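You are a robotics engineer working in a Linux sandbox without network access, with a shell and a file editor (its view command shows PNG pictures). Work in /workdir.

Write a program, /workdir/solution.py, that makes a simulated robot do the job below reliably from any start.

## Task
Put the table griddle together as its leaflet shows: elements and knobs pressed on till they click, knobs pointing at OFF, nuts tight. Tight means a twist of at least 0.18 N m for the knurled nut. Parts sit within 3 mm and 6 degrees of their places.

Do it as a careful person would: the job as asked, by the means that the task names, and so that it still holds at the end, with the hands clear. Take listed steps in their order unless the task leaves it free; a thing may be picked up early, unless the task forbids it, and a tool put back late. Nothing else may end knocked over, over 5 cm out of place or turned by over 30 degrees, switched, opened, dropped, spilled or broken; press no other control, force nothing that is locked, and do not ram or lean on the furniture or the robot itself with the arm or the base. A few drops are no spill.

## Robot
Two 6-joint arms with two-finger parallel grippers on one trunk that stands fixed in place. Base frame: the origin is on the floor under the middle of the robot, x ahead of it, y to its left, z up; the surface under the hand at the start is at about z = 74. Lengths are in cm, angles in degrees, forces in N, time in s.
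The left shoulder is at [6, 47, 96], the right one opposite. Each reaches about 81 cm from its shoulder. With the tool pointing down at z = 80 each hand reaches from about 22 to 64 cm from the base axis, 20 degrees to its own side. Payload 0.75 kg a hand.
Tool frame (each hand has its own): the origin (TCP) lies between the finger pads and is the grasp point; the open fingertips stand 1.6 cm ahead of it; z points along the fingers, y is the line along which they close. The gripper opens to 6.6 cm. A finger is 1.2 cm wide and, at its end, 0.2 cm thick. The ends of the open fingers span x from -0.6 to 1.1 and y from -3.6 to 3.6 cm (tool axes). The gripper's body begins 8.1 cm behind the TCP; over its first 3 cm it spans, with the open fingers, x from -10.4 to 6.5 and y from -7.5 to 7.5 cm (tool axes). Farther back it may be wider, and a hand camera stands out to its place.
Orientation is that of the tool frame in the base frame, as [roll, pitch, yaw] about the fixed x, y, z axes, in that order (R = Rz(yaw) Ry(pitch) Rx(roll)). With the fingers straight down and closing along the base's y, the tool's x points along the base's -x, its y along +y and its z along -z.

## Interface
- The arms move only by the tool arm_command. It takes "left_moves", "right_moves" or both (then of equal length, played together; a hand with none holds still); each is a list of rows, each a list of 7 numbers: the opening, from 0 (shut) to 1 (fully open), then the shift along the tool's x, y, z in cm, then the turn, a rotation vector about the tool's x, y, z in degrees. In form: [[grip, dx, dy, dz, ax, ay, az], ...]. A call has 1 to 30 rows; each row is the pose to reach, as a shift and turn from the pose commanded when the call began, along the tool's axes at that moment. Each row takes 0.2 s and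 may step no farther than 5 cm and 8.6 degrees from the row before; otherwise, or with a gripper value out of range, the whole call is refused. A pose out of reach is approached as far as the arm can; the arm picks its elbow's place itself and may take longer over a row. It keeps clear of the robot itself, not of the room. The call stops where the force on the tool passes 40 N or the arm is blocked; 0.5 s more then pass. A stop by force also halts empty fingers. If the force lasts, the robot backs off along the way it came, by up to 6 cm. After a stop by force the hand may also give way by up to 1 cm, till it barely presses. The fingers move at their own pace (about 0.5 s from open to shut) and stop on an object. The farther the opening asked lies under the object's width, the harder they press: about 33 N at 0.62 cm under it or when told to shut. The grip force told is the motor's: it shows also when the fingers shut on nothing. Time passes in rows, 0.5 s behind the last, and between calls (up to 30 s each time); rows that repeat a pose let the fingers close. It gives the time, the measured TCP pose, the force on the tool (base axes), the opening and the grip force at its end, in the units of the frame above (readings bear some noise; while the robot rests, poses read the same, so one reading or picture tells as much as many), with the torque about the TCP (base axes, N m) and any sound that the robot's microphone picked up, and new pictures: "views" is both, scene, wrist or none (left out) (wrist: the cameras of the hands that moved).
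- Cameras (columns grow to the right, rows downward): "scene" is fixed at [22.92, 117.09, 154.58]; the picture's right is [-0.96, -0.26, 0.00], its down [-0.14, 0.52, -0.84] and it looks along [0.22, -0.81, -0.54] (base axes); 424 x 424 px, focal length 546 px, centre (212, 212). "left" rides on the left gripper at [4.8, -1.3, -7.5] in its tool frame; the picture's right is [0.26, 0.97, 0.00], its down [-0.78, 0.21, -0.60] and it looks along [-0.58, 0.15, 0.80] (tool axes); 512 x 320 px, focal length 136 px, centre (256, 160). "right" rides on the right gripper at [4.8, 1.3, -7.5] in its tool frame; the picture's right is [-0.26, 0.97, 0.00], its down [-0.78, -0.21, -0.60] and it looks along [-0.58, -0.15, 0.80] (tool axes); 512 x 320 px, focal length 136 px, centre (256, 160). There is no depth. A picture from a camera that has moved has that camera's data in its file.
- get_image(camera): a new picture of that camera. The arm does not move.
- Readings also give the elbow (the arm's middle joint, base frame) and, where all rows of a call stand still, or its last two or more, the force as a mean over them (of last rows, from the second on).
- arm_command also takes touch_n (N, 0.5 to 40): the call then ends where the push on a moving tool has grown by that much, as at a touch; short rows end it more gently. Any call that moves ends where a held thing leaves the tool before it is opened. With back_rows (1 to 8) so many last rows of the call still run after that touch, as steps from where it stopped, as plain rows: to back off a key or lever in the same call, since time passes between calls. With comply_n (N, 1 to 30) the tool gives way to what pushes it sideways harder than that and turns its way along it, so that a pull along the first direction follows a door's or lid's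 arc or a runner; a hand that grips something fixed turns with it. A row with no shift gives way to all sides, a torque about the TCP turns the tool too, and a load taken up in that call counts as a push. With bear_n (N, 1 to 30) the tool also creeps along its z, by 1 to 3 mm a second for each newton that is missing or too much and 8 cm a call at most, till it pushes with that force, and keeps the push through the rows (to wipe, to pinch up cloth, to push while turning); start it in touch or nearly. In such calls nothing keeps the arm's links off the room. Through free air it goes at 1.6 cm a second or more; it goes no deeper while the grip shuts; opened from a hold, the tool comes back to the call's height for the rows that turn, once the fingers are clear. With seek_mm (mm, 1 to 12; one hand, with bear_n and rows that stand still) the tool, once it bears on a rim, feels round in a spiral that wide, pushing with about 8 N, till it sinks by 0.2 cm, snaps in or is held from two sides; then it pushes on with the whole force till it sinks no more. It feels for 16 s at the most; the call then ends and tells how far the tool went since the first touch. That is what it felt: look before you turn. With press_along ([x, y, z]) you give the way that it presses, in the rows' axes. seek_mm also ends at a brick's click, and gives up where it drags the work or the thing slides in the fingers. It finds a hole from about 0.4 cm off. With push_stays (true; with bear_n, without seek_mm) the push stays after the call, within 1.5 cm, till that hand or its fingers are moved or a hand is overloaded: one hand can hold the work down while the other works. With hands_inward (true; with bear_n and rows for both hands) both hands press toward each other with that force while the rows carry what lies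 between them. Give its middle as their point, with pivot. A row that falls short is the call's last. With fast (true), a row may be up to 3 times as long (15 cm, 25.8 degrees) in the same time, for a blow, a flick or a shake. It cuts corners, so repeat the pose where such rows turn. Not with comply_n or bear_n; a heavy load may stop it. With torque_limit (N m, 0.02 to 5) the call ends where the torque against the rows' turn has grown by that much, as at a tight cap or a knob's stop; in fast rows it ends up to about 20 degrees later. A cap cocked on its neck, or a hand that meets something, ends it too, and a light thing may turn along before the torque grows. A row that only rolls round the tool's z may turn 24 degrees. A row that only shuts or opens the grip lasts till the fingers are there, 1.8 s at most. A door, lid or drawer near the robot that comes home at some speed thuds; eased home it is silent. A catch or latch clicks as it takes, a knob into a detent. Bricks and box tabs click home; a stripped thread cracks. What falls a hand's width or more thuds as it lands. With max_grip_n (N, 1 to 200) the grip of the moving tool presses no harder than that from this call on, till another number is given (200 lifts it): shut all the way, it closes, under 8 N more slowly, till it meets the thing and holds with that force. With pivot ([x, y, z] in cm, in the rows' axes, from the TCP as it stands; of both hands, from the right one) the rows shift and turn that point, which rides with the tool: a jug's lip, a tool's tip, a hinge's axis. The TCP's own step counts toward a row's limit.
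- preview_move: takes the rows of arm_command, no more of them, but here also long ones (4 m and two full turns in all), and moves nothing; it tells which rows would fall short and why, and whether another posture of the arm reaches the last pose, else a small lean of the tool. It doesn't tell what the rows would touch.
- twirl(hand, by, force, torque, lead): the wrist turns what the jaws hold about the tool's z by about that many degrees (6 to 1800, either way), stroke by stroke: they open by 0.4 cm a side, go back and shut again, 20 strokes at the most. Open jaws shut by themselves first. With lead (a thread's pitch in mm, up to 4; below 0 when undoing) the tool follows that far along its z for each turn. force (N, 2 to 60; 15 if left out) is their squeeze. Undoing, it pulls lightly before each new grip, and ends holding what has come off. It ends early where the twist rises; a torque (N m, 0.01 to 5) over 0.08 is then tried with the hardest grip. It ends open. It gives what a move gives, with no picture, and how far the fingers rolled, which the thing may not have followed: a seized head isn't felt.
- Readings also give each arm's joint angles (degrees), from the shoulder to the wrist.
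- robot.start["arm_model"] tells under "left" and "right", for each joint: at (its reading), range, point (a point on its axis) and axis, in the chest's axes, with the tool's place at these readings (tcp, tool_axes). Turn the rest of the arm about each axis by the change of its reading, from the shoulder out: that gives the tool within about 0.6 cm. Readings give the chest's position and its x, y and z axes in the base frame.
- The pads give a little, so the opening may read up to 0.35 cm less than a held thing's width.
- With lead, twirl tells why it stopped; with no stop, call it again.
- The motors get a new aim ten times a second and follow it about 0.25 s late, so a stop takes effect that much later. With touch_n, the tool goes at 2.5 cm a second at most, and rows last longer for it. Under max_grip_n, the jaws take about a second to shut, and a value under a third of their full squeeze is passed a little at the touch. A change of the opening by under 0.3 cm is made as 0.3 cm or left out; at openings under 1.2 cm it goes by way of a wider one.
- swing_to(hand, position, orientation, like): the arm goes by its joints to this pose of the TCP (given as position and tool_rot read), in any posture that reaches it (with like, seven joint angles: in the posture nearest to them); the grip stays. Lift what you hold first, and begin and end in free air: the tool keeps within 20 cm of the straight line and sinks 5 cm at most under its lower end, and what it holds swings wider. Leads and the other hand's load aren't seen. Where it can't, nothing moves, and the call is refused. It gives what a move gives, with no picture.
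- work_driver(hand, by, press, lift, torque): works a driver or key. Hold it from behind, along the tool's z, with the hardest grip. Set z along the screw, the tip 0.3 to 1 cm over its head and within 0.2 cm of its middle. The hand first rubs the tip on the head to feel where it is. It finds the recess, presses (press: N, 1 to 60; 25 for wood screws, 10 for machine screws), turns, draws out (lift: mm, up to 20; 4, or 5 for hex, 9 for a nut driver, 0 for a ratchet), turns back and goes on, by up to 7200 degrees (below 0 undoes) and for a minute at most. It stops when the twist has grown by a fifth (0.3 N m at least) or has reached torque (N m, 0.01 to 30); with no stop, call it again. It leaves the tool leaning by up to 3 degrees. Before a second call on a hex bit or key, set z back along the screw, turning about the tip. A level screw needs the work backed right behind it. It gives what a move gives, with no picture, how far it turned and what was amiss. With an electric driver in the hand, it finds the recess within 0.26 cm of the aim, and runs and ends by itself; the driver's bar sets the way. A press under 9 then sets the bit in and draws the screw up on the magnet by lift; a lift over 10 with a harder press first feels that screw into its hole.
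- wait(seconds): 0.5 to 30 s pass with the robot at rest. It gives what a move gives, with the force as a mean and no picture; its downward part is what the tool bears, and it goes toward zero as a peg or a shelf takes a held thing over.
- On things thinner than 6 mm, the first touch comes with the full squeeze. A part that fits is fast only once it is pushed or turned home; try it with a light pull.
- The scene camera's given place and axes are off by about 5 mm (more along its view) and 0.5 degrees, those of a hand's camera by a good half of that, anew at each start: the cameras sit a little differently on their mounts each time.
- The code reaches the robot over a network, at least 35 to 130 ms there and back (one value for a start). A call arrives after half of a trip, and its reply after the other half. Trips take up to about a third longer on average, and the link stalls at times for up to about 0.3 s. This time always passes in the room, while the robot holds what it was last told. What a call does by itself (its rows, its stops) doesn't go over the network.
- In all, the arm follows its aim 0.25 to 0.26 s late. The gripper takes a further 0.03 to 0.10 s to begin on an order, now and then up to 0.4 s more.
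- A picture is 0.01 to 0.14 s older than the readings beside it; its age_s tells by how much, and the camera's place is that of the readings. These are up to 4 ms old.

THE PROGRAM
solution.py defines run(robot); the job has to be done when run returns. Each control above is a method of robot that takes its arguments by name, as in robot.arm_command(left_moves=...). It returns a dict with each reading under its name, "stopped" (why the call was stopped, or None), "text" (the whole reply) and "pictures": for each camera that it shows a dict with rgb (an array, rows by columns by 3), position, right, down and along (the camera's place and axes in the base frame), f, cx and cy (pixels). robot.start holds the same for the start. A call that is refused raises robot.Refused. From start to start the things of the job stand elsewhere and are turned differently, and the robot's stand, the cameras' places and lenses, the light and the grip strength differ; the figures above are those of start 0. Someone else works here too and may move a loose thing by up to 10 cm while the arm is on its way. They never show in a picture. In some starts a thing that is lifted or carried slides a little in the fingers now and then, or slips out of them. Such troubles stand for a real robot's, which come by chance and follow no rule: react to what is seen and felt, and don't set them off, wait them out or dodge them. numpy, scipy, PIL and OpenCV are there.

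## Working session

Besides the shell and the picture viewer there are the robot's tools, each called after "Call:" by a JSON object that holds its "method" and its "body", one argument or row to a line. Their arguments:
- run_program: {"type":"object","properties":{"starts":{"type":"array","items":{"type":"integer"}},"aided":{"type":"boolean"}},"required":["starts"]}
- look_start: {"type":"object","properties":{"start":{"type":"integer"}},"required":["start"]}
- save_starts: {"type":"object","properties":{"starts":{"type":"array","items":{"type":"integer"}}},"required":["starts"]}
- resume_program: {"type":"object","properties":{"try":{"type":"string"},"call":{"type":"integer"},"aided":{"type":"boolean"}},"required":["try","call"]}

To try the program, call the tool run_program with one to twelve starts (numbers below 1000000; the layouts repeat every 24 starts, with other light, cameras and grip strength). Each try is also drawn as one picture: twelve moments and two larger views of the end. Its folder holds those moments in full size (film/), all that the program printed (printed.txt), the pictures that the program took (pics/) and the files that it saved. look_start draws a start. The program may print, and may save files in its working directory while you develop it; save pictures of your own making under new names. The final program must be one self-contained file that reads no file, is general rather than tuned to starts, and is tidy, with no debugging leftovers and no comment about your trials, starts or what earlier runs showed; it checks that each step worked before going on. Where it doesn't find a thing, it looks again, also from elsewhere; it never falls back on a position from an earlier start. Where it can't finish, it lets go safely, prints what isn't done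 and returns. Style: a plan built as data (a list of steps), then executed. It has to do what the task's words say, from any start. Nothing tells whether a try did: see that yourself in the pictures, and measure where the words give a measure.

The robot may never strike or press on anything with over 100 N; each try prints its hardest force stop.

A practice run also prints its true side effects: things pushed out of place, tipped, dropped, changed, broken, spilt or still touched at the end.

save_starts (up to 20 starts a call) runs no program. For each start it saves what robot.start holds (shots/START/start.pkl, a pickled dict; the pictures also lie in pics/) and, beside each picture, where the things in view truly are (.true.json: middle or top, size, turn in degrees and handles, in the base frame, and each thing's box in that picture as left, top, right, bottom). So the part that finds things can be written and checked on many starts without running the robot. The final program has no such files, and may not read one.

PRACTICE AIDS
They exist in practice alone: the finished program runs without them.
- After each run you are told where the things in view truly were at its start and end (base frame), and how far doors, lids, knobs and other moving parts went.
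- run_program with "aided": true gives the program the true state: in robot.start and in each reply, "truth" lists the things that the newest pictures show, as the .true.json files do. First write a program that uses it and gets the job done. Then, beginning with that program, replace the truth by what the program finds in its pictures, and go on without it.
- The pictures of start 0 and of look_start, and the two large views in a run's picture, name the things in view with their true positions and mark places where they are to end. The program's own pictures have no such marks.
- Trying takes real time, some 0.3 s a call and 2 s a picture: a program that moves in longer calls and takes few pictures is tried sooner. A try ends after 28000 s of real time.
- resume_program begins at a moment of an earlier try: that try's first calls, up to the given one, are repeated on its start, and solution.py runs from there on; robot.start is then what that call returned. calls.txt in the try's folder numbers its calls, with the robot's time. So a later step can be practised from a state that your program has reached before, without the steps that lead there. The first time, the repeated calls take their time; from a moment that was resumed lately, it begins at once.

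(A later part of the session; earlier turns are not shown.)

```bash
cd /workdir/dev; cat src/j_survey.py; cat lib.py; cat rec.py; cat show.py; cat tr.sh lg.sh ed.py
```

```text
# --------------------------------------------------------------------------------------
# Moving about and looking: calibrating the arms and finding the things.
# --------------------------------------------------------------------------------------

PEEP = 1.3  # the opening at which the fingers hide least
AHEAD = np.array([50.0, 0.0, TABLE])
TABLE_VIEWS = ((32, 36), (44, 36), (56, 36), (68, 36), (77, 32), (64, 20), (50, 20), (37, 20), (32, 4))
# Shift of the target from the base's middle, distance, roll, lean outward and sideways.
BASE_VIEWS = ((-3, 3, 21, 40, 0, 0), (-3, 0, 19, 110, 20, 15), (-3, 5, 21, 40, 35, -15),
              (-4, 0, 19, -20, 10, 18), (-3, 4, 22, -70, 25, -12))


class Surveyor:
    def __init__(self, robot):
        self.robot, self.world = robot, World()
        self.arms = [Arm(robot, hand) for hand in HANDS]

    def other(self, arm):
        return self.arms[arm is self.arms[0]]

    def lift_needed(self, arm, poses, opening, gap):
        """How far poses must be raised for the hand and its load to clear everything by a gap."""
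        points = [BODY_POINTS, finger_points(opening)]
        if arm.load:
            points.append(carry(arm.held, arm.load.kind.shape.samples[::3, :3]))
        depth = self.world.relief(arm.load).depth(poses, np.vstack(points), 1.0 if gap < 1 else 2.0)
        return np.maximum(depth + gap, 0)

    def route(self, arm, pose, opening):
        """Poses that lead to a pose: up, across over everything in the way, and down."""
        start = arm.pose
        line = np.array([tool_pose(arm.hand, joints + arm.known.offsets)
                         for joints in arm.line(arm.joints, arm.joints_at(pose), 6)])
        lifts = self.lift_needed(arm, line, max(opening, arm.width), 1.8)
        if not lifts.any():
            return [pose]
        level = (line[:, 2, 3] + lifts)[lifts > 0].max()
        return [raised(end, max(level - end[2, 3], 0)) for end in (start, pose)] + [pose]

    def carrying_route(self, arm, pose):
        """Poses that keep a load low, and as far as can be off the table's edge and other things."""
        line = tool_pose(arm.hand, np.array([arm.joints] + arm.line(arm.joints, arm.joints_at(pose), 7))
                         + arm.known.offsets)
        aside = unit(np.cross((pose - arm.pose)[:3, 3], UP))
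        bow = np.minimum(1.5 * np.sin(np.linspace(0, np.pi, len(line))), 1)[:, None] * aside
        outline, routes = carry(arm.held, arm.load.kind.shape.samples[::3, :3]), []
        leaflet = Relief(self.world.named("leaflet"))
        for width in (0, -3, 3, -6, 6, -10, 10, -15, 15):
            poses = line.copy()
            poses[:, :3, 3] += width * bow
            steps = np.linalg.norm(np.diff(carry(poses, outline)[..., :2], axis=0), axis=-1).max(axis=1)
            way = np.r_[0, np.cumsum(steps)]
            least = poses[:, 2, 3] - 20 + self.lift_needed(arm, raised(poses, -20), arm.width, 1.8)
            least[[0, -1]] = np.maximum(least, poses[:, 2, 3])[[0, -1]]
            poses[:, 2, 3] = (least - 1.2 * np.maximum(np.abs(way - way[:, None]) - 1, 0)).max(axis=1)
            middles = carry(poses, outline).mean(axis=1)
            risk = 1 + (middles[:, 2] - TABLE) / 3 * (1 + 2 * sum(
                ~self.world.in_work_area(middles, margin) for margin in (0, 2, 4, 6, 8, 10, 12)))
            risk += 100 * sum(leaflet.depth(poses, np.vstack([outline, BODY_POINTS]), gap) > 0.5 for gap in (3, 6))
            routes.append((risk[1:] @ steps + 1e3 * np.maximum(1 - arm.margin(poses), 0).sum()
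                           + 1e4 * np.maximum(1 - trunk_gap(arm.hand, arm.joints_at(poses)), 0).sum(), poses))
        return [*min(routes, key=lambda route: route[0])[1], pose]

    def park(self, arm):
        pose = shift(30, 48 * arm.side, 98) @ DOWN
        if norm((arm.pose - pose)[:3, 3]) > 4:
            arm.move(*self.route(arm, pose, arm.opening))

    def travel(self, arm, pose, opening=None):
        """Takes a hand to a pose in free air, once the other hand is out of its way."""
        self.park(self.other(arm))
        opening = arm.opening if opening is None else opening
        if arm.load: bench_drop(self, arm, pose)  #D
        if arm.load:
            arm.glide(self.carrying_route(arm, pose), 10)
        else:
            arm.move(*self.route(arm, pose, opening), opening=opening)
        arm.fix_aim()

    def view(self, arm, target, distance, roll=None, lean=0, aside=0):
        """A picture of a point, past the fingers; None if the arm can't get there."""
        bearing = np.arctan2(*(np.array(target) - SHOULDERS[arm.hand])[1::-1]) / RAD
        roll = -bearing - 15 * arm.side if roll is None else roll
        for angle in range(lean, 70, 3):
            pose = (flat_pose(*target, bearing) @ turn(x=aside) @ turn(y=-angle) @ turn(z=roll)
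                    @ DOWN @ shift(-3.0, 0, 7.5 - distance))
            if arm.margin(pose) > 3:
                self.travel(arm, raised(pose, self.lift_needed(arm, pose, PEEP, 2.0)), PEEP)
                return arm.picture()
        return None

    def close_looks(self, thing):
        """Pictures of a thing from nearby, from several sides."""
        arm = min(self.arms, key=lambda arm: norm(thing.middle - SHOULDERS[arm.hand]))
        distance = 14 + 0.25 * norm(np.ptp(thing.kind.shape.samples[:, :3], axis=0))
        pictures = [self.view(arm, thing.middle, distance, *angles) for angles in ((0, 0), (60, 20), (-50, 0, 15))]
        return self.world.mark_backdrop([picture for picture in pictures if picture], thing)

    def overview(self, point):
        """A picture of the table around a point from each hand."""
        pictures = [self.view(arm, point + (0, 9 * arm.side, 0), 27) for arm in self.arms]
        return [picture for picture in pictures if picture]

    def find_cameras(self):
        """Finds from the open fingers where each camera truly sits on its hand."""
        for arm in self.arms:
            arm.fix_aim()
            pictures = [arm.picture(masked=False)]
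            self.park(arm)
            pictures.append(arm.picture(masked=False))
            arm.move(flat_pose(44, 28 * arm.side, 94, -15 * arm.side) @ DOWN)
            pictures.append(arm.picture(masked=False))
            fits = [finger_fit(picture, arm.known.mount, arm.width, 1.2) for picture in pictures]
            note(1, "mount", [(round(f.quality, 2), inverse(f.pose)[:3, 3]) for f in fits])  #D
            arm.known.mount = inverse(max(fits, key=lambda fit: fit.quality).pose)

    def find_base(self, point):
        """Finds the base roughly, in the scene picture or else in the hands' pictures around a point."""
        shape, found = KINDS["base"].shape, []
        for arm, x, y in [(None, 0, 0)] + [(arm, x, y * arm.side) for x, y in ((0, 8), (6, -4), (-10, 16))
                                           for arm in self.arms]:
            if arm:
                picture = self.view(arm, point + (x, y, DECK), 28)
            else:
                picture = Picture(self.robot.get_image(camera="scene")["pictures"]["scene"])
            guesses = TopView([picture], 0.6, (20, -50), (95, 50)).guesses(shape, 360)
            for (pose, _), yaw in itertools.product(itertools.islice(guesses, 2), (0, 180)):
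                guess = inverse(picture.pose) @ pose @ turn(z=yaw)
                fit = locate(picture, shape, guess, spread(1, 1, 0.6, *[2 if arm else 0.5] * 2, 3),
                             [(part.kind.shape, guess @ part.seat) for part in self.world.fitted])
                found.append((fit.quality, picture.pose @ fit.pose))
            quality, pose = max(found, key=lambda entry: entry[0])
            note(1, "base", quality, pose[:3, 3], yaw_of(pose))  #D
            if quality > 0.57:
                return flat_pose(*pose[:2, 3], TABLE, yaw_of(pose))
        raise Impasse("the base was not found")

    def calibrate(self, pictures, landmarks, scale):
        """Corrects the joint readings so that all pictures agree on where the landmarks stand."""
        known, sightings = {arm.hand: arm.known for arm in self.arms}, []
        for picture in pictures:
            for number, thing in enumerate(landmarks):
                expected = inverse(picture.pose) @ thing.pose
                if (norm(expected[:3, 3]) < 42
                        and Outline(picture, thing.kind.shape, expected).share > (0.8 if number else 0.3)):
                    wrist = inverse(known[picture.hand].mount @ expected) @ shift(z=-10)
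                    doubt = moved_spread(wrist, spread(0.9, 0.9, 0.6, 2.5, 2.5, 3)) * scale ** 2
                    fit = self.world.fit(picture, thing, doubt)
                    if fit.quality > 0.55:
                        sightings.append((picture.hand, picture.joints, number, fit))
            picture.forget()
        poses = [flat_pose(*thing.pose[:2, 3], TABLE, yaw_of(thing.pose)) for thing in landmarks]
        misfits = calibrate(known, sightings, poses)
        for thing, pose in zip(landmarks, poses):
            self.world.put(thing, pose)
        for picture in pictures:
            picture.pose = known[picture.hand].camera(picture.joints)
        hands = [sighting[0] for sighting, misfit in zip(sightings, misfits) if misfit < 4]
        note(1, "calibrate", len(misfits), [hands.count(h) for h in HANDS], np.median(misfits), *[k.offsets for k in known.values()], poses[0][:2, 3], yaw_of(poses[0]))  #D
        return min(hands.count(hand) for hand in HANDS) >= 3

    def sweep(self, arm, roll=None):
        """Pictures of the table on one arm's side."""
        middle = self.world.base.pose[1, 3]
        pictures = [self.view(arm, (x, middle + y * arm.side, TABLE), 27, roll) for x, y in TABLE_VIEWS]
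        return [picture for picture in pictures if picture]

    def find_surroundings(self, pictures):
        world, view = self.world, TopView(pictures, 0.8, (10, -66), (100, 75))
        world.corner = max(itertools.islice(view.guesses(table_shape(), 24), 8),
                           key=lambda guess: guess[1] * table_share(pictures, guess[0], world.base))[0]
        stands = (pose for pose, _ in view.guesses(KINDS["leaflet"].shape, 24)
                  if pose[0, 3] > world.base.pose[0, 3] + 11 and abs(pose[1, 3] - world.base.pose[1, 3]) < 15)
        world.things += [Thing("leaflet", pose) for pose in itertools.islice(stands, 1)]
        note(1, "corner", world.corner[:2, 3], yaw_of(world.corner), "leaflet", (world.things[-1].pose - world.corner)[:2, 3], yaw_of(world.things[-1].pose))  #D

    def find(self, view, name, count):
        """Adds up to so many things of a kind. Doubtful ones are looked at from nearby."""
        found = []
        for quality, thing in sorted(self.world.candidates(view, name, count, np.eye(4)), key=lambda entry: -entry[0]):
            if len(found) < count and not any(other.covers(thing.pose[:3, 3], 0) for other in found):
                if 0.28 < quality < thing.kind.sure:
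                    quality = self.world.judge(self.close_looks(thing), thing)
                    note(1, "close look", name, quality, thing.pose[:2, 3])  #D
                if quality > thing.kind.sure:
                    found.append(thing)
                    self.world.things.append(thing)

    def survey(self):
        """Calibrates the arms and finds all the parts."""
        world, pictures = self.world, []
        self.find_cameras()
        world.things = [Thing("base", self.find_base(AHEAD))]
        for arm in self.arms[::-1]:
            pictures += self.sweep(arm)
            for x, y, distance, roll, lean, aside in BASE_VIEWS:
                target = world.base.pose[:3, 3] + (x, y * arm.side, DECK)
                pictures.append(self.view(arm, target, distance, roll * arm.side, lean, aside * arm.side))
        pictures = [picture for picture in pictures if picture]
        if not [self.calibrate(pictures, [world.base], scale) for scale in (1.0, 0.25)][-1]:
            raise Trouble("the hands' cameras do not agree on where the base is")
        self.find_surroundings(pictures)
        for roll in (70, -70, None):
            view = TopView(pictures)
            for name, count in INVENTORY.items():
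                if len(world.named(name)) < count:
                    self.find(view, name, count - len(world.named(name)))
            missing = [name for name, count in INVENTORY.items() if len(world.named(name)) < count]
            if not missing or roll is None:
                break
            pictures += [picture for arm in self.arms for picture in self.sweep(arm, roll)]
        if missing:
            raise Trouble("not found: " + ", ".join(missing))
        note(1, "ribbing", [ribbing(pictures, plate) for plate in world.named("flat plate")])  #D
        max(world.named("flat plate"), key=lambda plate: ribbing(pictures, plate)).name = "ribbed plate"
        self.calibrate(pictures, [thing for thing in world.things if thing.name in (
            "base", "flat plate", "ribbed plate", "heating element", "side handle")], 0.2)
        for thing in world.things[1:]:
            if thing.name != "leaflet":
                world.judge(pictures, thing)
        rack = world.named("rack")[0].pose
        world.things += [Thing(name, rack @ shift(x, y, RACK_FLOOR), posture=shift(z=RACK_FLOOR))
                         for name, x, y in RACK_SLOTS]
        keep("survey", things=[(t.name, t.pose) for t in world.things], corner=world.corner)  #D
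import os,glob
os.environ['OMP_NUM_THREADS']=os.environ['OPENBLAS_NUM_THREADS']='1'
for _f in sorted(glob.glob('/workdir/dev/src/[a-y]_*.py')): exec(compile(open(_f).read(),_f,'exec'))
exec(open("/workdir/dev/rec.py").read())
from data import *
import time
np.set_printoptions(precision=2,suppress=True,linewidth=170)
def draw(pic,items,scale=3,crop=None,gamma=.8):
    im=cv2.resize((255*np.minimum(pic.rgb/255,1)**gamma).astype(np.uint8),None,fx=scale,fy=scale,interpolation=cv2.INTER_CUBIC)
    for it in items:
        o=Outline(pic,*it)
        for p,t in zip(o.pixels,o.tones):
            x,y=(p*scale-.5).astype(int); im[y:y+2,x:x+2]=(0,255,0) if t==0 else (255,0,0) if t<0 else (0,128,255)
    if crop is not None: x0,y0,x1,y1=[int(max(0,c)*scale) for c in crop]; im=im[y0:y1,x0:x1]
    return im
class Replay:
    """moves return the readings that went with the next recorded picture"""
    def __init__(s,run):
        L=calls(run);fix=lambda r:dict(r,pictures={c:dec(p) for c,p in r.get('pictures',{}).items()})
        s.start=fix(L[0][2]);s.seq=[];last=s.start;s._n=0;s.fix=fix
        for n,k,r in L[1:]:
            if n=='get_image': s.seq.append((last,r))
            elif 'clock' in r: last=r
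    def get_image(s,camera): r=s.seq.pop(0)[1];s._n=r.get('n',0);return s.fix(r)
    def arm_command(s,**k): return s.seq[0][0]
    swing_to=arm_command
def topmap(world,extra=(),sc=5):
    im=np.full((75*sc,120*sc,3),40,np.uint8);P=lambda p:np.c_[(60-p[:,1])*sc,(90-p[:,0])*sc].astype(np.int32)
    cv2.polylines(im,[P(carry(world.corner,[(60,0,0),(0,0,0),(0,-120,0)]))],0,(255,255,255))
    for s in SHOULDERS.values():
        for r in (58,68): cv2.circle(im,tuple(P(s[None])[0].tolist()),r*sc,(70,70,120))
    for t,c in [(t,(200,200,0)) for t in world.things]+[(t,(0,160,255)) for t in extra]:
        for h in t.kind.shape.hulls(): cv2.polylines(im,[cv2.convexHull(P(carry(t.pose,h)))],1,c)
    return im
view=None
def getw(st):
    w=restore(f'/workdir/dev/w/{st}.pkl');return w[0] if isinstance(w,tuple) else w
def pics(run,F,ns):
    """pictures of a run as the program had them"""
    out={}
    for n,k,r in calls(run):
        if n.startswith('data'):continue
        if n!='get_image': last=r;continue
        if r['n'] not in ns: continue
        c,pic=list(r['pictures'].items())[0];arm=F.arms[c=='right'];arm.read(last);pic=Picture(dec(pic))
        pic.hand,pic.joints,pic.n=c,arm.joints,r['n'];pic.pose=arm.known.camera(arm.joints);pic.covered=finger_mask(pic,arm.known.mount,arm.width);out[r['n']]=pic
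    return out
import pickle as _pk, time as _time, traceback as _tb, os as _os
np.set_printoptions(precision=2,suppress=True,linewidth=250)
_R=[]
class Rec:
    """records calls; pictures go to the stream as PNG"""
    def __init__(s,robot,n=0):
        s._r=robot;s.start=robot.start;s.Refused=robot.Refused;s._f=open('calls.pkl','wb');s._n=n;s._log('start',{},robot.start);s.clock=0;s._t=open('log.txt','w');_R[:]=[s]
    def _log(s,n,k,r):
        r=dict(r,n=s._n);r['pictures']={c:dict(p,rgb=cv2.imencode('.png',np.asarray(p['rgb']))[1]) for c,p in (r.get('pictures') or {}).items()}
        _pk.dump((n,k,r),s._f);s._f.flush()
    def __reduce__(s): return (int,())
    def __getattr__(s,n):
        if n.startswith('__'): raise AttributeError(n)
        def f(**k):
            if n=='arm_command' and 'open' in _bench:
                h,row,g=_bench.pop('open')
                for r in k[h+'_moves'][row:]: r[0]=g
            try: r=getattr(s._r,n)(**k)
            except Exception as e: s._n+=1;note(0,'REFUSED',n,e);raise
            s._n+=1;s.clock=r.get('clock',s.clock);s._log(n,k,r)
            extra=[l for l in r.get('text','').split('\n') if l.strip() and not l.startswith(('clock','left_','right_','chest','left joints','right joints','stops so far','stopped in'))] if n!='get_image' else []
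            if r.get('stopped') or extra: note(1,'SAID',n,r.get('stopped') or '',extra)
            return r
        return f
_quiet=[]
def note(level,*a):
    if _quiet and level: level+=2
    a=[round(float(x),2) if isinstance(x,(float,np.floating)) else x for x in a]
    if _R: s=_R[0];print(level,f'[{s._n} {s.clock:.0f}s]',*a,file=s._t,flush=True)
    elif level<=globals().get('LOGLEVEL',1): print(*a)
def keep(what,**k):
    if _R: _pk.dump(('data:'+what,k,{'n':_R[0]._n}),_R[0]._f)
class _P(_pk.Pickler):
    def persistent_id(s,o):
        if isinstance(o,type) and globals().get(o.__name__) is o: return o.__name__
class _U(_pk.Unpickler):
    def persistent_load(s,n): return globals()[n]
def checkpoint(worker,step):
    note(0,'== step',step,'cpu',_time.process_time())
    _P(open(f'state_{step}.pkl','wb')).dump((worker,step,_R[0]._n))
def restore(path): return _U(open(path,'rb')).load()
def resume(robot,path):
    w,step,n=restore(path);robot._n=n;w.robot=robot
    for a in w.arms: a.robot=robot;a.read(robot.start) if a.hand+'_position' in robot.start else 0
    return w,step

def logfit(self,picture,thing,doubt,fit):
    note(2, "measure", thing.name, "q", fit.quality, "share", fit.share, "surprise", fit.surprise, to_twist(inverse(thing.pose) @ picture.pose @ fit.pose), "sd", np.sqrt(np.diag(fit.covariance)))
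    keep("fit", n=picture.n, name=thing.name, pose=fit.pose, q=fit.quality, expected=inverse(picture.pose) @ thing.pose, doubt=doubt, cam=picture.pose, hand=picture.hand, mount=[a.known.mount for a in self.arms], width=[a.width for a in self.arms], others=[(t.name, t.pose) for t in self.world.things if t is not thing])
_bench={'rng':None,'done':set()}
def bench_drop(self,arm,pose):
    if 'DROP' not in globals() or 'guard' in arm.load.name or id(arm.load) in _bench['done']: return
    if _bench['rng'] is None: _bench['rng']=np.random.default_rng(int(abs(self.world.corner[1,3])*1000))
    rng=_bench['rng'];route=self.carrying_route(arm,pose);got=[]
    arm.play=got.append;arm.glide(route,10);del arm.play
    k=int(rng.integers(2,11)) if rng.random()<0.85 else int(rng.integers(2,26))
    if rng.random()>DROP or k+3>len(got[0]): return
    _bench['done'].add(id(arm.load));_bench['open']=(arm.hand,k-1,min((arm.width+0.5)/OPEN,1))
    with suppress(Trouble): arm.play(got[0][:k+3])
    arm.lose_aim();note(0,'BENCH DROP',arm.load.name,k,(arm.pose@arm.held)[:3,3],(inverse(self.world.base.pose)@arm.pose@arm.held)[:2,3])
    raise Trouble('dropped')
def bench_step(action):
    if 'DROP' not in globals(): return action
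    def f(fitter,*a):
        try: action(fitter,*a)
        except Impasse as e:
            note(0,'BENCH FAIL',e)
            with suppress(Trouble): fitter.empty_hands()
    return f
"""show.py run n1 n2 ... [run2 n...]: pictures with the fits made in them; env C=x0,y0,x1,y1 S=scale N=cols RAW=1"""
from lib import *
import sys
ims=[];lab=[]
crop=eval(os.environ.get('C','166,50,346,210'));sc=int(os.environ.get('S',3))
for a in sys.argv[1:]:
    if '_' in a: L=calls(a);P={r['n']:r for n,k,r in L if n=='get_image'};continue
    raw=a.endswith('r') or os.environ.get('RAW');n=int(a.rstrip('r'))
    n=min(P,key=lambda m:abs(m-n));pic=Picture(dec(list(P[n]['pictures'].values())[0]))
    fits={k['name']:k['pose'] for nm,k,r in L if nm=='data:fit' and k['n']==n}
    ims.append(draw(pic,[] if raw else [(KINDS[a].shape,b) for a,b in fits.items() if a!='base' or os.environ.get('B')],sc,crop));lab.append(n)
sheet(ims,int(os.environ.get('N',3)),labels=lab)
# tr.sh runprefix : troubles
for d in ../runs/$1*; do echo "--- $d"; grep "TROUBLE\|STOPPED\|all done\|FOUND\|SLID True\|${2:-XXX}" $d/log.txt | sed 's/  */ /g; s/\[ /[/g; s/^[0-9] //; s/the arm stopped (stopped in//; s/; the commanded.*//' | cut -c1-${W:-150}; done
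# lg.sh run from_call to_call [maxlevel]
awk -v a=${2:-0} -v b=${3:-99999} -v l=${4:-1} '{n=substr($2,2)+0} n>=a && n<=b && $1<=l' /workdir/runs/$1/log.txt | sed 's/ sd .*//; s/^[0-9] //; s/  */ /g; s/\[ /[/g; s/ \]/]/g' | cut -c1-${W:-150}
def sub(f,a,b):
    f='/workdir/dev/src/'+f.removesuffix('.py')+'.py';s=open(f).read(); assert s.count(a)==1,(f,a,s.count(a)); open(f,'w').write(s.replace(a,b))
def cut(f,a,z,b):
    """replace from the start of a up to (not including) z; z None: to the end"""
    f='/workdir/dev/src/'+f.removesuffix('.py')+'.py';s=open(f).read(); assert s.count(a)==1,(f,a,s.count(a)); i=s.index(a);j=s.index(z,i+1) if z else len(s);open(f,'w').write(s[:i]+b+s[j:])
```

```bash
cd /workdir/dev; cat src/b_shape.py; W=200 sh lg.sh 038_start80 425 470 1; grep -h "CHECK.*plate" ../runs/03[4-8]*/log.txt | sed 's/  */ /g; s/\[ /[/g' | cut -c1-170 | tail -50
```

```text
# --------------------------------------------------------------------------------------
# Shapes: the edges that a thing shows in a picture, and the solids that hide them.
# --------------------------------------------------------------------------------------

DARK, EITHER, BRIGHT, LIT = -1, 0, 1, 2  # lit is bright, except in the shade


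class Shape:
    """Edge samples and solids. An edge's tone says how its inner (left) side looks."""

    def __init__(self, tone=EITHER, step=0.25):
        self.tone, self.step = tone, step
        self.samples = np.zeros((0, 9))
        self.boxes = np.zeros((0, 2, 3))
        self.cylinders = []

    def add(self, points, tangents, tone, weight, radius=0.0):
        rest = np.tile([radius, tone, weight], (len(points), 1))
        tangents = np.broadcast_to(unit(tangents), points.shape)
        self.samples = np.vstack([self.samples, np.hstack([points, tangents, rest])])

    def line(self, a, b, tone=EITHER, weight=1.0, radius=0.0):
        a, b = np.array(a, float), np.array(b, float)
        count = max(1, int(norm(b - a) / self.step + 0.27))
        along = (np.arange(count)[:, None] + 0.8) / (count + 0.6)
        self.add(a + along * (b - a), b - a, tone, weight, radius)

    def rect(self, x0, x1, y0, y1, z, tone=EITHER, weight=1.0):
        corners = [(x0, y0, z), (x1, y0, z), (x1, y1, z), (x0, y1, z)]
        for k in range(4):
            self.line(corners[k - 1], corners[k], tone, weight)

    def ring(self, x, y, z, radius, tone=EITHER, weight=1.0):
        count = max(10, int(2 * np.pi * radius / self.step))
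        angle = np.arange(count) * 2 * np.pi / count
        cos, sin = np.cos(angle), np.sin(angle)
        points = np.c_[x + radius * cos, y + radius * sin, np.full(count, z)]
        self.add(points, np.c_[-sin, cos, 0 * cos], tone, weight)

    def tube(self, a, b, radius, tone=EITHER, weight=1.0):
        self.line(a, b, tone, weight, radius)
        self.line(b, a, tone, weight, radius)

    def solid(self, x0, x1, y0, y1, z0, z1):
        box = np.sort([[x0, y0, z0], [x1, y1, z1]], axis=0)
        self.boxes = np.concatenate([self.boxes, box[None]])

    def box(self, x0, x1, y0, y1, z0, z1, foot=0.5):
        self.solid(x0, x1, y0, y1, z0, z1)
        self.rect(x0, x1, y0, y1, z1)
        if foot:
            self.rect(x0, x1, y0, y1, z0, weight=foot)
        for x, y in itertools.product((x0, x1), (y0, y1)):
            self.line((x, y, z0), (x, y, z1))

    def cylinder(self, x, y, radius, z0, z1, tone=EITHER, weight=1.0, foot=0.5, chamfer=0.0):
        self.cylinders.append((x, y, radius, z0, z1))
        self.ring(x, y, z1, radius - chamfer, weight=weight)
        if foot:
            self.ring(x, y, z0, radius, tone, weight * foot)
        self.tube((x, y, z0), (x, y, z1 - chamfer), radius, tone, weight)

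    def hulls(self):
        """The corners of each solid."""
        circle = np.exp(np.arange(12) * 1j * np.pi / 6)
        return ([np.array(list(itertools.product(*box.T))) for box in self.boxes]
                + [np.array([(x + radius * c.real, y + radius * c.imag, z)
                             for c in circle for z in heights])
                   for x, y, radius, *heights in self.cylinders])

    def hides(self, eye, points, margin=-0.015, reach=1.0):
        """Whether the solids, grown by a margin, cut the sight lines from eye to points."""
        rays = (points - eye + 1e-7).astype(np.float32)
        hidden = np.zeros(len(points), bool)
        if len(self.boxes):
            low = (self.boxes[:, 0] - margin - eye).astype(np.float32)
            high = (self.boxes[:, 1] + margin - eye).astype(np.float32)
            enter, leave = np.float32(0), np.float32(reach)
            for k in range(3):
                a, b = low[:, k, None] / rays[:, k], high[:, k, None] / rays[:, k]
                enter = np.maximum(enter, np.minimum(a, b))
                leave = np.minimum(leave, np.maximum(a, b))
            hidden |= (enter < leave).any(axis=0)
        for x, y, radius, z0, z1 in self.cylinders:
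            start = eye[:2] - (x, y)
            length = (rays[:, :2] ** 2).sum(axis=1) + 1e-9
            middle = -(rays[:, :2] @ start) / length
            half = middle ** 2 - (start @ start - (radius + margin) ** 2) / length
            half = np.sqrt(np.maximum(half, 0))
            a, b = (z0 - margin - eye[2]) / rays[:, 2], (z1 + margin - eye[2]) / rays[:, 2]
            enter = np.maximum(np.maximum(middle - half, np.minimum(a, b)), 0)
            hidden |= enter < np.minimum(np.minimum(middle + half, np.maximum(a, b)), reach)
        return hidden

    def seen_from(self, eye, shaded=False):
        """Points, tangents, tones and weights of the edges in sight."""
        points, tangents = self.samples[:, :3], self.samples[:, 3:6]
        radii, tones, weights = self.samples[:, 6:].T
        left = unit(np.cross(eye - points, tangents))
        points = points - left * radii[:, None]
        keep = ~self.hides(eye, points)
        points, tangents, left = points[keep], tangents[keep], left[keep]
        tones, weights = np.where(tones == LIT, not shaded, tones)[keep], weights[keep]
        if self.tone == EITHER:
            return points, tangents, tones, weights
        side = (self.hides(eye, points + 0.07 * left, 0, 9).astype(int)
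                - self.hides(eye, points - 0.07 * left, 0, 9))
        crease = (side == 0) & (tones == EITHER)
        tones = np.where(tones == EITHER, side * (EITHER if shaded else self.tone), tones)
        return points, tangents, tones, np.where(crease, 0.5, 1.0) * weights
[428 724s] peck 0 offset [0. 0.] at [-0.08 -0.16 0.5 -0.54 0.22 0.16] sunk 0.1 of 0.42
[429 728s] peck 1 offset [-0.05 0.05] at [-0.13 -0.11 0.52 -0.45 0.05 0.06] sunk 0.08 of 0.4
[430 731s] peck 2 offset [0.01 -0.1] at [-0. -0.03 -0.06 -0.05 0.05 -0.14] sunk 0.66 of 0.38
[433 736s] snug [-0.11 -0.09 -0.1 -0.14 0.39 0.16] [4.7 2.9 0.3]
[435 740s] sink 3 [0.01 -0.14 -0.12 -0.34 0.47 0.41] drop 0 [-0.5 2.3 6.5]
[440 746s] CHECK flat plate seated 0.67 astray 0.76 share 0.14 [0.01 -0.41 0.06] [2.43 1.48 2.11] False
[442 748s] CHECK flat plate seated 0.65 astray 0.75 share 0.18 [0.01 -0.4 0.04] [2.99 0.9 1.09] False
[444 752s] CHECK flat plate seated 0.65 astray 0.74 share 0.37 [0.03 -0.39 0.17] [2.53 0.83 0.74] False
[446 758s] CHECK flat plate seated 0.69 astray 0.69 share 0.24 [-0.14 -0.33 0.26] [2.26 0.82 0.98] False
[446 758s] TROUBLE the flat plate does not sit right
[463 795s] examine [(0.0, 79.8, -37.7, 74.5, 0), (-0.06, 79.2, -36.8, 75.2, 25), (0.0, 77.9, -37.1, 74.6, 0), (0.13, 77.2, -36.8, 74.8, 41)]
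0 [379 652s] CHECK flat plate seated 0.76 astray 0.64 share 0.25 [0.11 -0.05 -0.02] [1.01 -0.26 -0.04] True
0 [403 680s] CHECK ribbed plate seated 0.63 astray 0.74 share 0.29 [-0.11 -0.38 0.22] [1.54 -0. -0.2 ] False
0 [405 682s] CHECK ribbed plate seated 0.68 astray 0.74 share 0.39 [-0.04 0.04 0.24] [-1.85 1.06 0.3 ] True
0 [444 768s] CHECK flat plate seated 0.61 astray 0.8 share 0.18 [-0.25 -0.4 0.28] [0.71 0.25 0.43] False
0 [446 769s] CHECK flat plate seated 0.65 astray 0.73 share 0.3 [-0.09 0.03 0.18] [-1.05 0.17 -0.49] True
0 [376 646s] CHECK ribbed plate seated 0.71 astray 0.79 share 0.37 [-0.1 -0.05 0.16] [-0.58 0.19 0.06] True
0 [399 685s] CHECK flat plate seated 0.61 astray 0.75 share 0.38 [-0.01 -0.36 0.14] [1.72 0.43 0.42] False
0 [401 687s] CHECK flat plate seated 0.71 astray 0.73 share 0.49 [0.19 -0.06 -0.08] [1.81 0.85 0.94] False
0 [399 682s] CHECK ribbed plate seated 0.67 astray 0.74 share 0.3 [-0.13 -0.01 0.09] [-0.34 -0.28 -0.13] True
0 [431 746s] CHECK flat plate seated 0.78 astray 0.82 share 0.31 [0.09 -0.01 0.08] [-0.54 2.06 0.12] True
0 [348 627s] CHECK ribbed plate seated 0.52 astray 0.65 share 0.25 [0.02 0. 0.2 ] [-0.51 -0.74 0.48] True
0 [371 669s] CHECK flat plate seated 0.69 astray 0.76 share 0.38 [0.05 -0.03 0.28] [-1.44 -0.82 0.09] True
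0 [743 1597s] CHECK flat plate seated 0.64 astray 0.48 share 0.19 [-0.62 -0.22 -0.22] [4.87 -6.06 -0.3 ] False
0 [626 1080s] CHECK ribbed plate seated 0.64 astray 0.79 share 0.39 [-0.1 -0.07 0.19] [-0.83 0.55 0.1 ] True
0 [681 1188s] CHECK flat plate seated 0.81 astray 0.85 share 0.32 [0.05 -0.02 0.13] [-0.05 0.64 0.61] True
0 [786 1472s] CHECK ribbed plate seated 0.71 astray 0.76 share 0.39 [-0.1 -0.07 0.13] [-0.06 -0.12 -0.13] True
0 [1312 2543s] CHECK ribbed plate seated 0.57 astray 0.73 share 0.3 [-0.11 -0.04 0.13] [-0.18 -0.17 0.1 ] True
0 [629 1040s] CHECK ribbed plate seated 0.73 astray 0.8 share 0.46 [0.01 -0.01 0.19] [-0.62 0. 0.01] True
0 [677 1131s] CHECK flat plate seated 0.64 astray 0.77 share 0.18 [-0.12 -0.47 0.24] [0.55 0.93 1.59] False
0 [679 1134s] CHECK flat plate seated 0.62 astray 0.68 share 0.24 [-0.04 -0.52 0.23] [1.61 1.17 1.13] False
0 [681 1138s] CHECK flat plate seated 0.67 astray 0.69 share 0.28 [-0.01 -0.5 0.29] [1.67 0.91 1.04] False
0 [683 1144s] CHECK flat plate seated 0.73 astray 0.69 share 0.38 [-0.15 -0.35 0.29] [1.15 0.66 0.69] False
0 [391 650s] CHECK ribbed plate seated 0.62 astray 0.74 share 0.29 [-0.25 -0.38 0.34] [0.71 -0.19 -0.11] False
0 [393 652s] CHECK ribbed plate seated 0.7 astray 0.68 share 0.41 [-0.03 0.02 0.01] [-0.86 -0.22 0.68] True
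0 [419 703s] CHECK flat plate seated 0.7 astray 0.78 share 0.34 [-0.34 -0.38 0.3 ] [0.25 -0.05 0.06] False
0 [421 705s] CHECK flat plate seated 0.63 astray 0.77 share 0.29 [-0.08 0.08 0.12] [-0.94 -0.36 -0.76] True
0 [473 779s] CHECK ribbed plate seated 0.67 astray 0.8 share 0.3 [-0.07 -0.06 0.15] [-0.7 0.53 0.14] True
0 [497 821s] CHECK flat plate seated 0.65 astray 0.64 share 0.18 [0.09 -0. -0.03] [-0.01 0.99 0.23] True
0 [361 611s] CHECK ribbed plate seated 0.64 astray 0.77 share 0.29 [-0.1 -0.06 0.15] [-0.32 0.06 -0.02] True
0 [384 650s] CHECK flat plate seated 0.58 astray 0.77 share 0.29 [-0.1 -0.36 0.18] [0.86 0.33 0.26] False
0 [386 652s] CHECK flat plate seated 0.7 astray 0.82 share 0.33 [-0.07 -0.17 0.18] [0.39 0.18 0.22] True
0 [358 614s] CHECK ribbed plate seated 0.68 astray 0.76 share 0.45 [-0.11 -0.34 0.19] [1.33 0.12 -0.04] False
0 [360 616s] CHECK ribbed plate seated 0.64 astray 0.72 share 0.41 [-0.04 0.06 0.15] [-1.26 1.12 0.39] True
0 [383 657s] CHECK flat plate seated 0.71 astray 0.76 share 0.35 [0.18 -0.08 0.08] [0.09 -0.06 -0.05] True
0 [488 872s] CHECK ribbed plate seated 0.73 astray 0.71 share 0.39 [-0.21 -0.34 0.27] [0.75 -0.24 -0.44] False
0 [513 920s] CHECK flat plate seated 0.6 astray 0.76 share 0.13 [-0.29 -0.39 0.26] [0.81 -0.36 -0.3 ] False
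0 [515 923s] CHECK flat plate seated 0.75 astray 0.82 share 0.34 [-0.06 -0.05 0.14] [-0.47 0. -0.05] True
0 [413 696s] CHECK ribbed plate seated 0.65 astray 0.71 share 0.25 [-0.14 -0.34 0.19] [1.44 -0.12 0.08] False
0 [415 699s] CHECK ribbed plate seated 0.71 astray 0.7 share 0.41 [-0.26 -0.03 0.35] [-2.44 -2.92 -0.02] False
0 [440 746s] CHECK flat plate seated 0.67 astray 0.76 share 0.14 [0.01 -0.41 0.06] [2.43 1.48 2.11] False
0 [442 748s] CHECK flat plate seated 0.65 astray 0.75 share 0.18 [0.01 -0.4 0.04] [2.99 0.9 1.09] False
0 [444 752s] CHECK flat plate seated 0.65 astray 0.74 share 0.37 [0.03 -0.39 0.17] [2.53 0.83 0.74] False
0 [446 758s] CHECK flat plate seated 0.69 astray 0.69 share 0.24 [-0.14 -0.33 0.26] [2.26 0.82 0.98] False
0 [350 607s] CHECK ribbed plate seated 0.71 astray 0.75 share 0.51 [-0.12 -0.38 0.23] [1.52 -0.13 -0.29] False
0 [352 608s] CHECK ribbed plate seated 0.67 astray 0.75 share 0.43 [0.06 -0. -0.04] [1.51 -0.14 0.03] True
0 [384 676s] CHECK flat plate seated 0.71 astray 0.78 share 0.18 [-0.26 -0.4 0.17] [1.26 -0.9 -0.23] False
0 [386 677s] CHECK flat plate seated 0.54 astray 0.64 share 0.35 [0.12 0. -0.05] [0.98 1.45 0.96] True
0 [435 762s] CHECK ribbed plate seated 0.68 astray 0.72 share 0.29 [-0.27 -0.41 0.3 ] [0.87 -0.25 -0.37] False
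0 [437 765s] CHECK ribbed plate seated 0.68 astray 0.76 share 0.42 [-0.11 -0.03 0.18] [-0.69 -0.37 -0.47] True
0 [464 820s] CHECK flat plate seated 0.73 astray 0.86 share 0.3 [0.04 -0.03 0.07] [0. -0.96 -0.07] True
```

```bash
cd /workdir/dev; C=106,0,406,220 S=2 N=2 python show.py 038_start80 440 442 444 446; cat t3.py | head -40
```

```text
from lib import *
LOGLEVEL=0
def setup(run,n,name,xyz):
    L=calls(run);F=restore(f'/workdir/runs/{run}/state_1.pkl')[0];W=F.world;W.phantoms=[]
    last=[k for nm,k,r in L if nm=='data:fit' and r['n']<=n and 'others' in k][-1]
    assert last['name']==name,last['name']
    W.things=[Thing(a,b,posture=shift(z=b[2,3]-TABLE) if b[2,3]>75 else shift()) for a,b in last['others']];W.settle()
    return F,W,Thing(name,shift(*xyz),posture=None),last
for run,n,ns,name,xyz in (('037_start9',133,(144,146),'knob',(40,30,76)),('037_start2',1322,(1333,1335,1337),'flat plate',(51,14,83)),('037_start13',377,(388,390,392),'ceramic rest',(49.6,-16,81)),('037_start13',408,(419,421,423),'ceramic rest',(46,-19.7,82)),('037_start2',274,(285,287,289),'knob',(40,12,81)),('037_start13',1375,(1382,1384),'knurled nut',(43,19,80)),('036_start2',250,(263,265),'ceramic rest',(49,-14,80))):
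    F,W,th,last=setup(run,n,name,xyz);t=time.process_time()
    ns=[r['n'] for nm,k,r in calls(run) if nm=='get_image' and r['n']>n];ns=ns[3:5] if W.base.covers(np.array(xyz),1) else ns[:2]
    P=W.mark_backdrop(list(pics(run,F,ns).values()),th);view=TopView(P)
    found=[e for lv in ((0,FLOOR,BRACKET,DECK) if W.base.covers(np.array(xyz),8) and 'plate' not in name else (0,)) for p in th.kind.postures() for e in W.candidates(view,name,1,raised(p,lv),True)]
    print(run,n,ns,name,[(round(float(q),2),*t.middle.round(1).tolist(),t.lie) for q,t in sorted(found,key=lambda e:-e[0])[:4]],round(time.process_time()-t))
for run,n0,n,name,xyz in (('036_start9',262,273,'ceramic rest',(47.99,3.24,79.74)),('037_start9',274,285,'ceramic rest',(47.6,3.4,82))):
    F,W,th,last=setup(run,n0,name,xyz)
    P=W.mark_backdrop(list(pics(run,F,(n-4,n-2,n)).values()),th)
    for y in range(-90,90,45):
        th.pose=flat_pose(*xyz,y);print(run,round(W.judge_slanted(P,th),2),th.middle,round(tilt_of(th.pose)))
```

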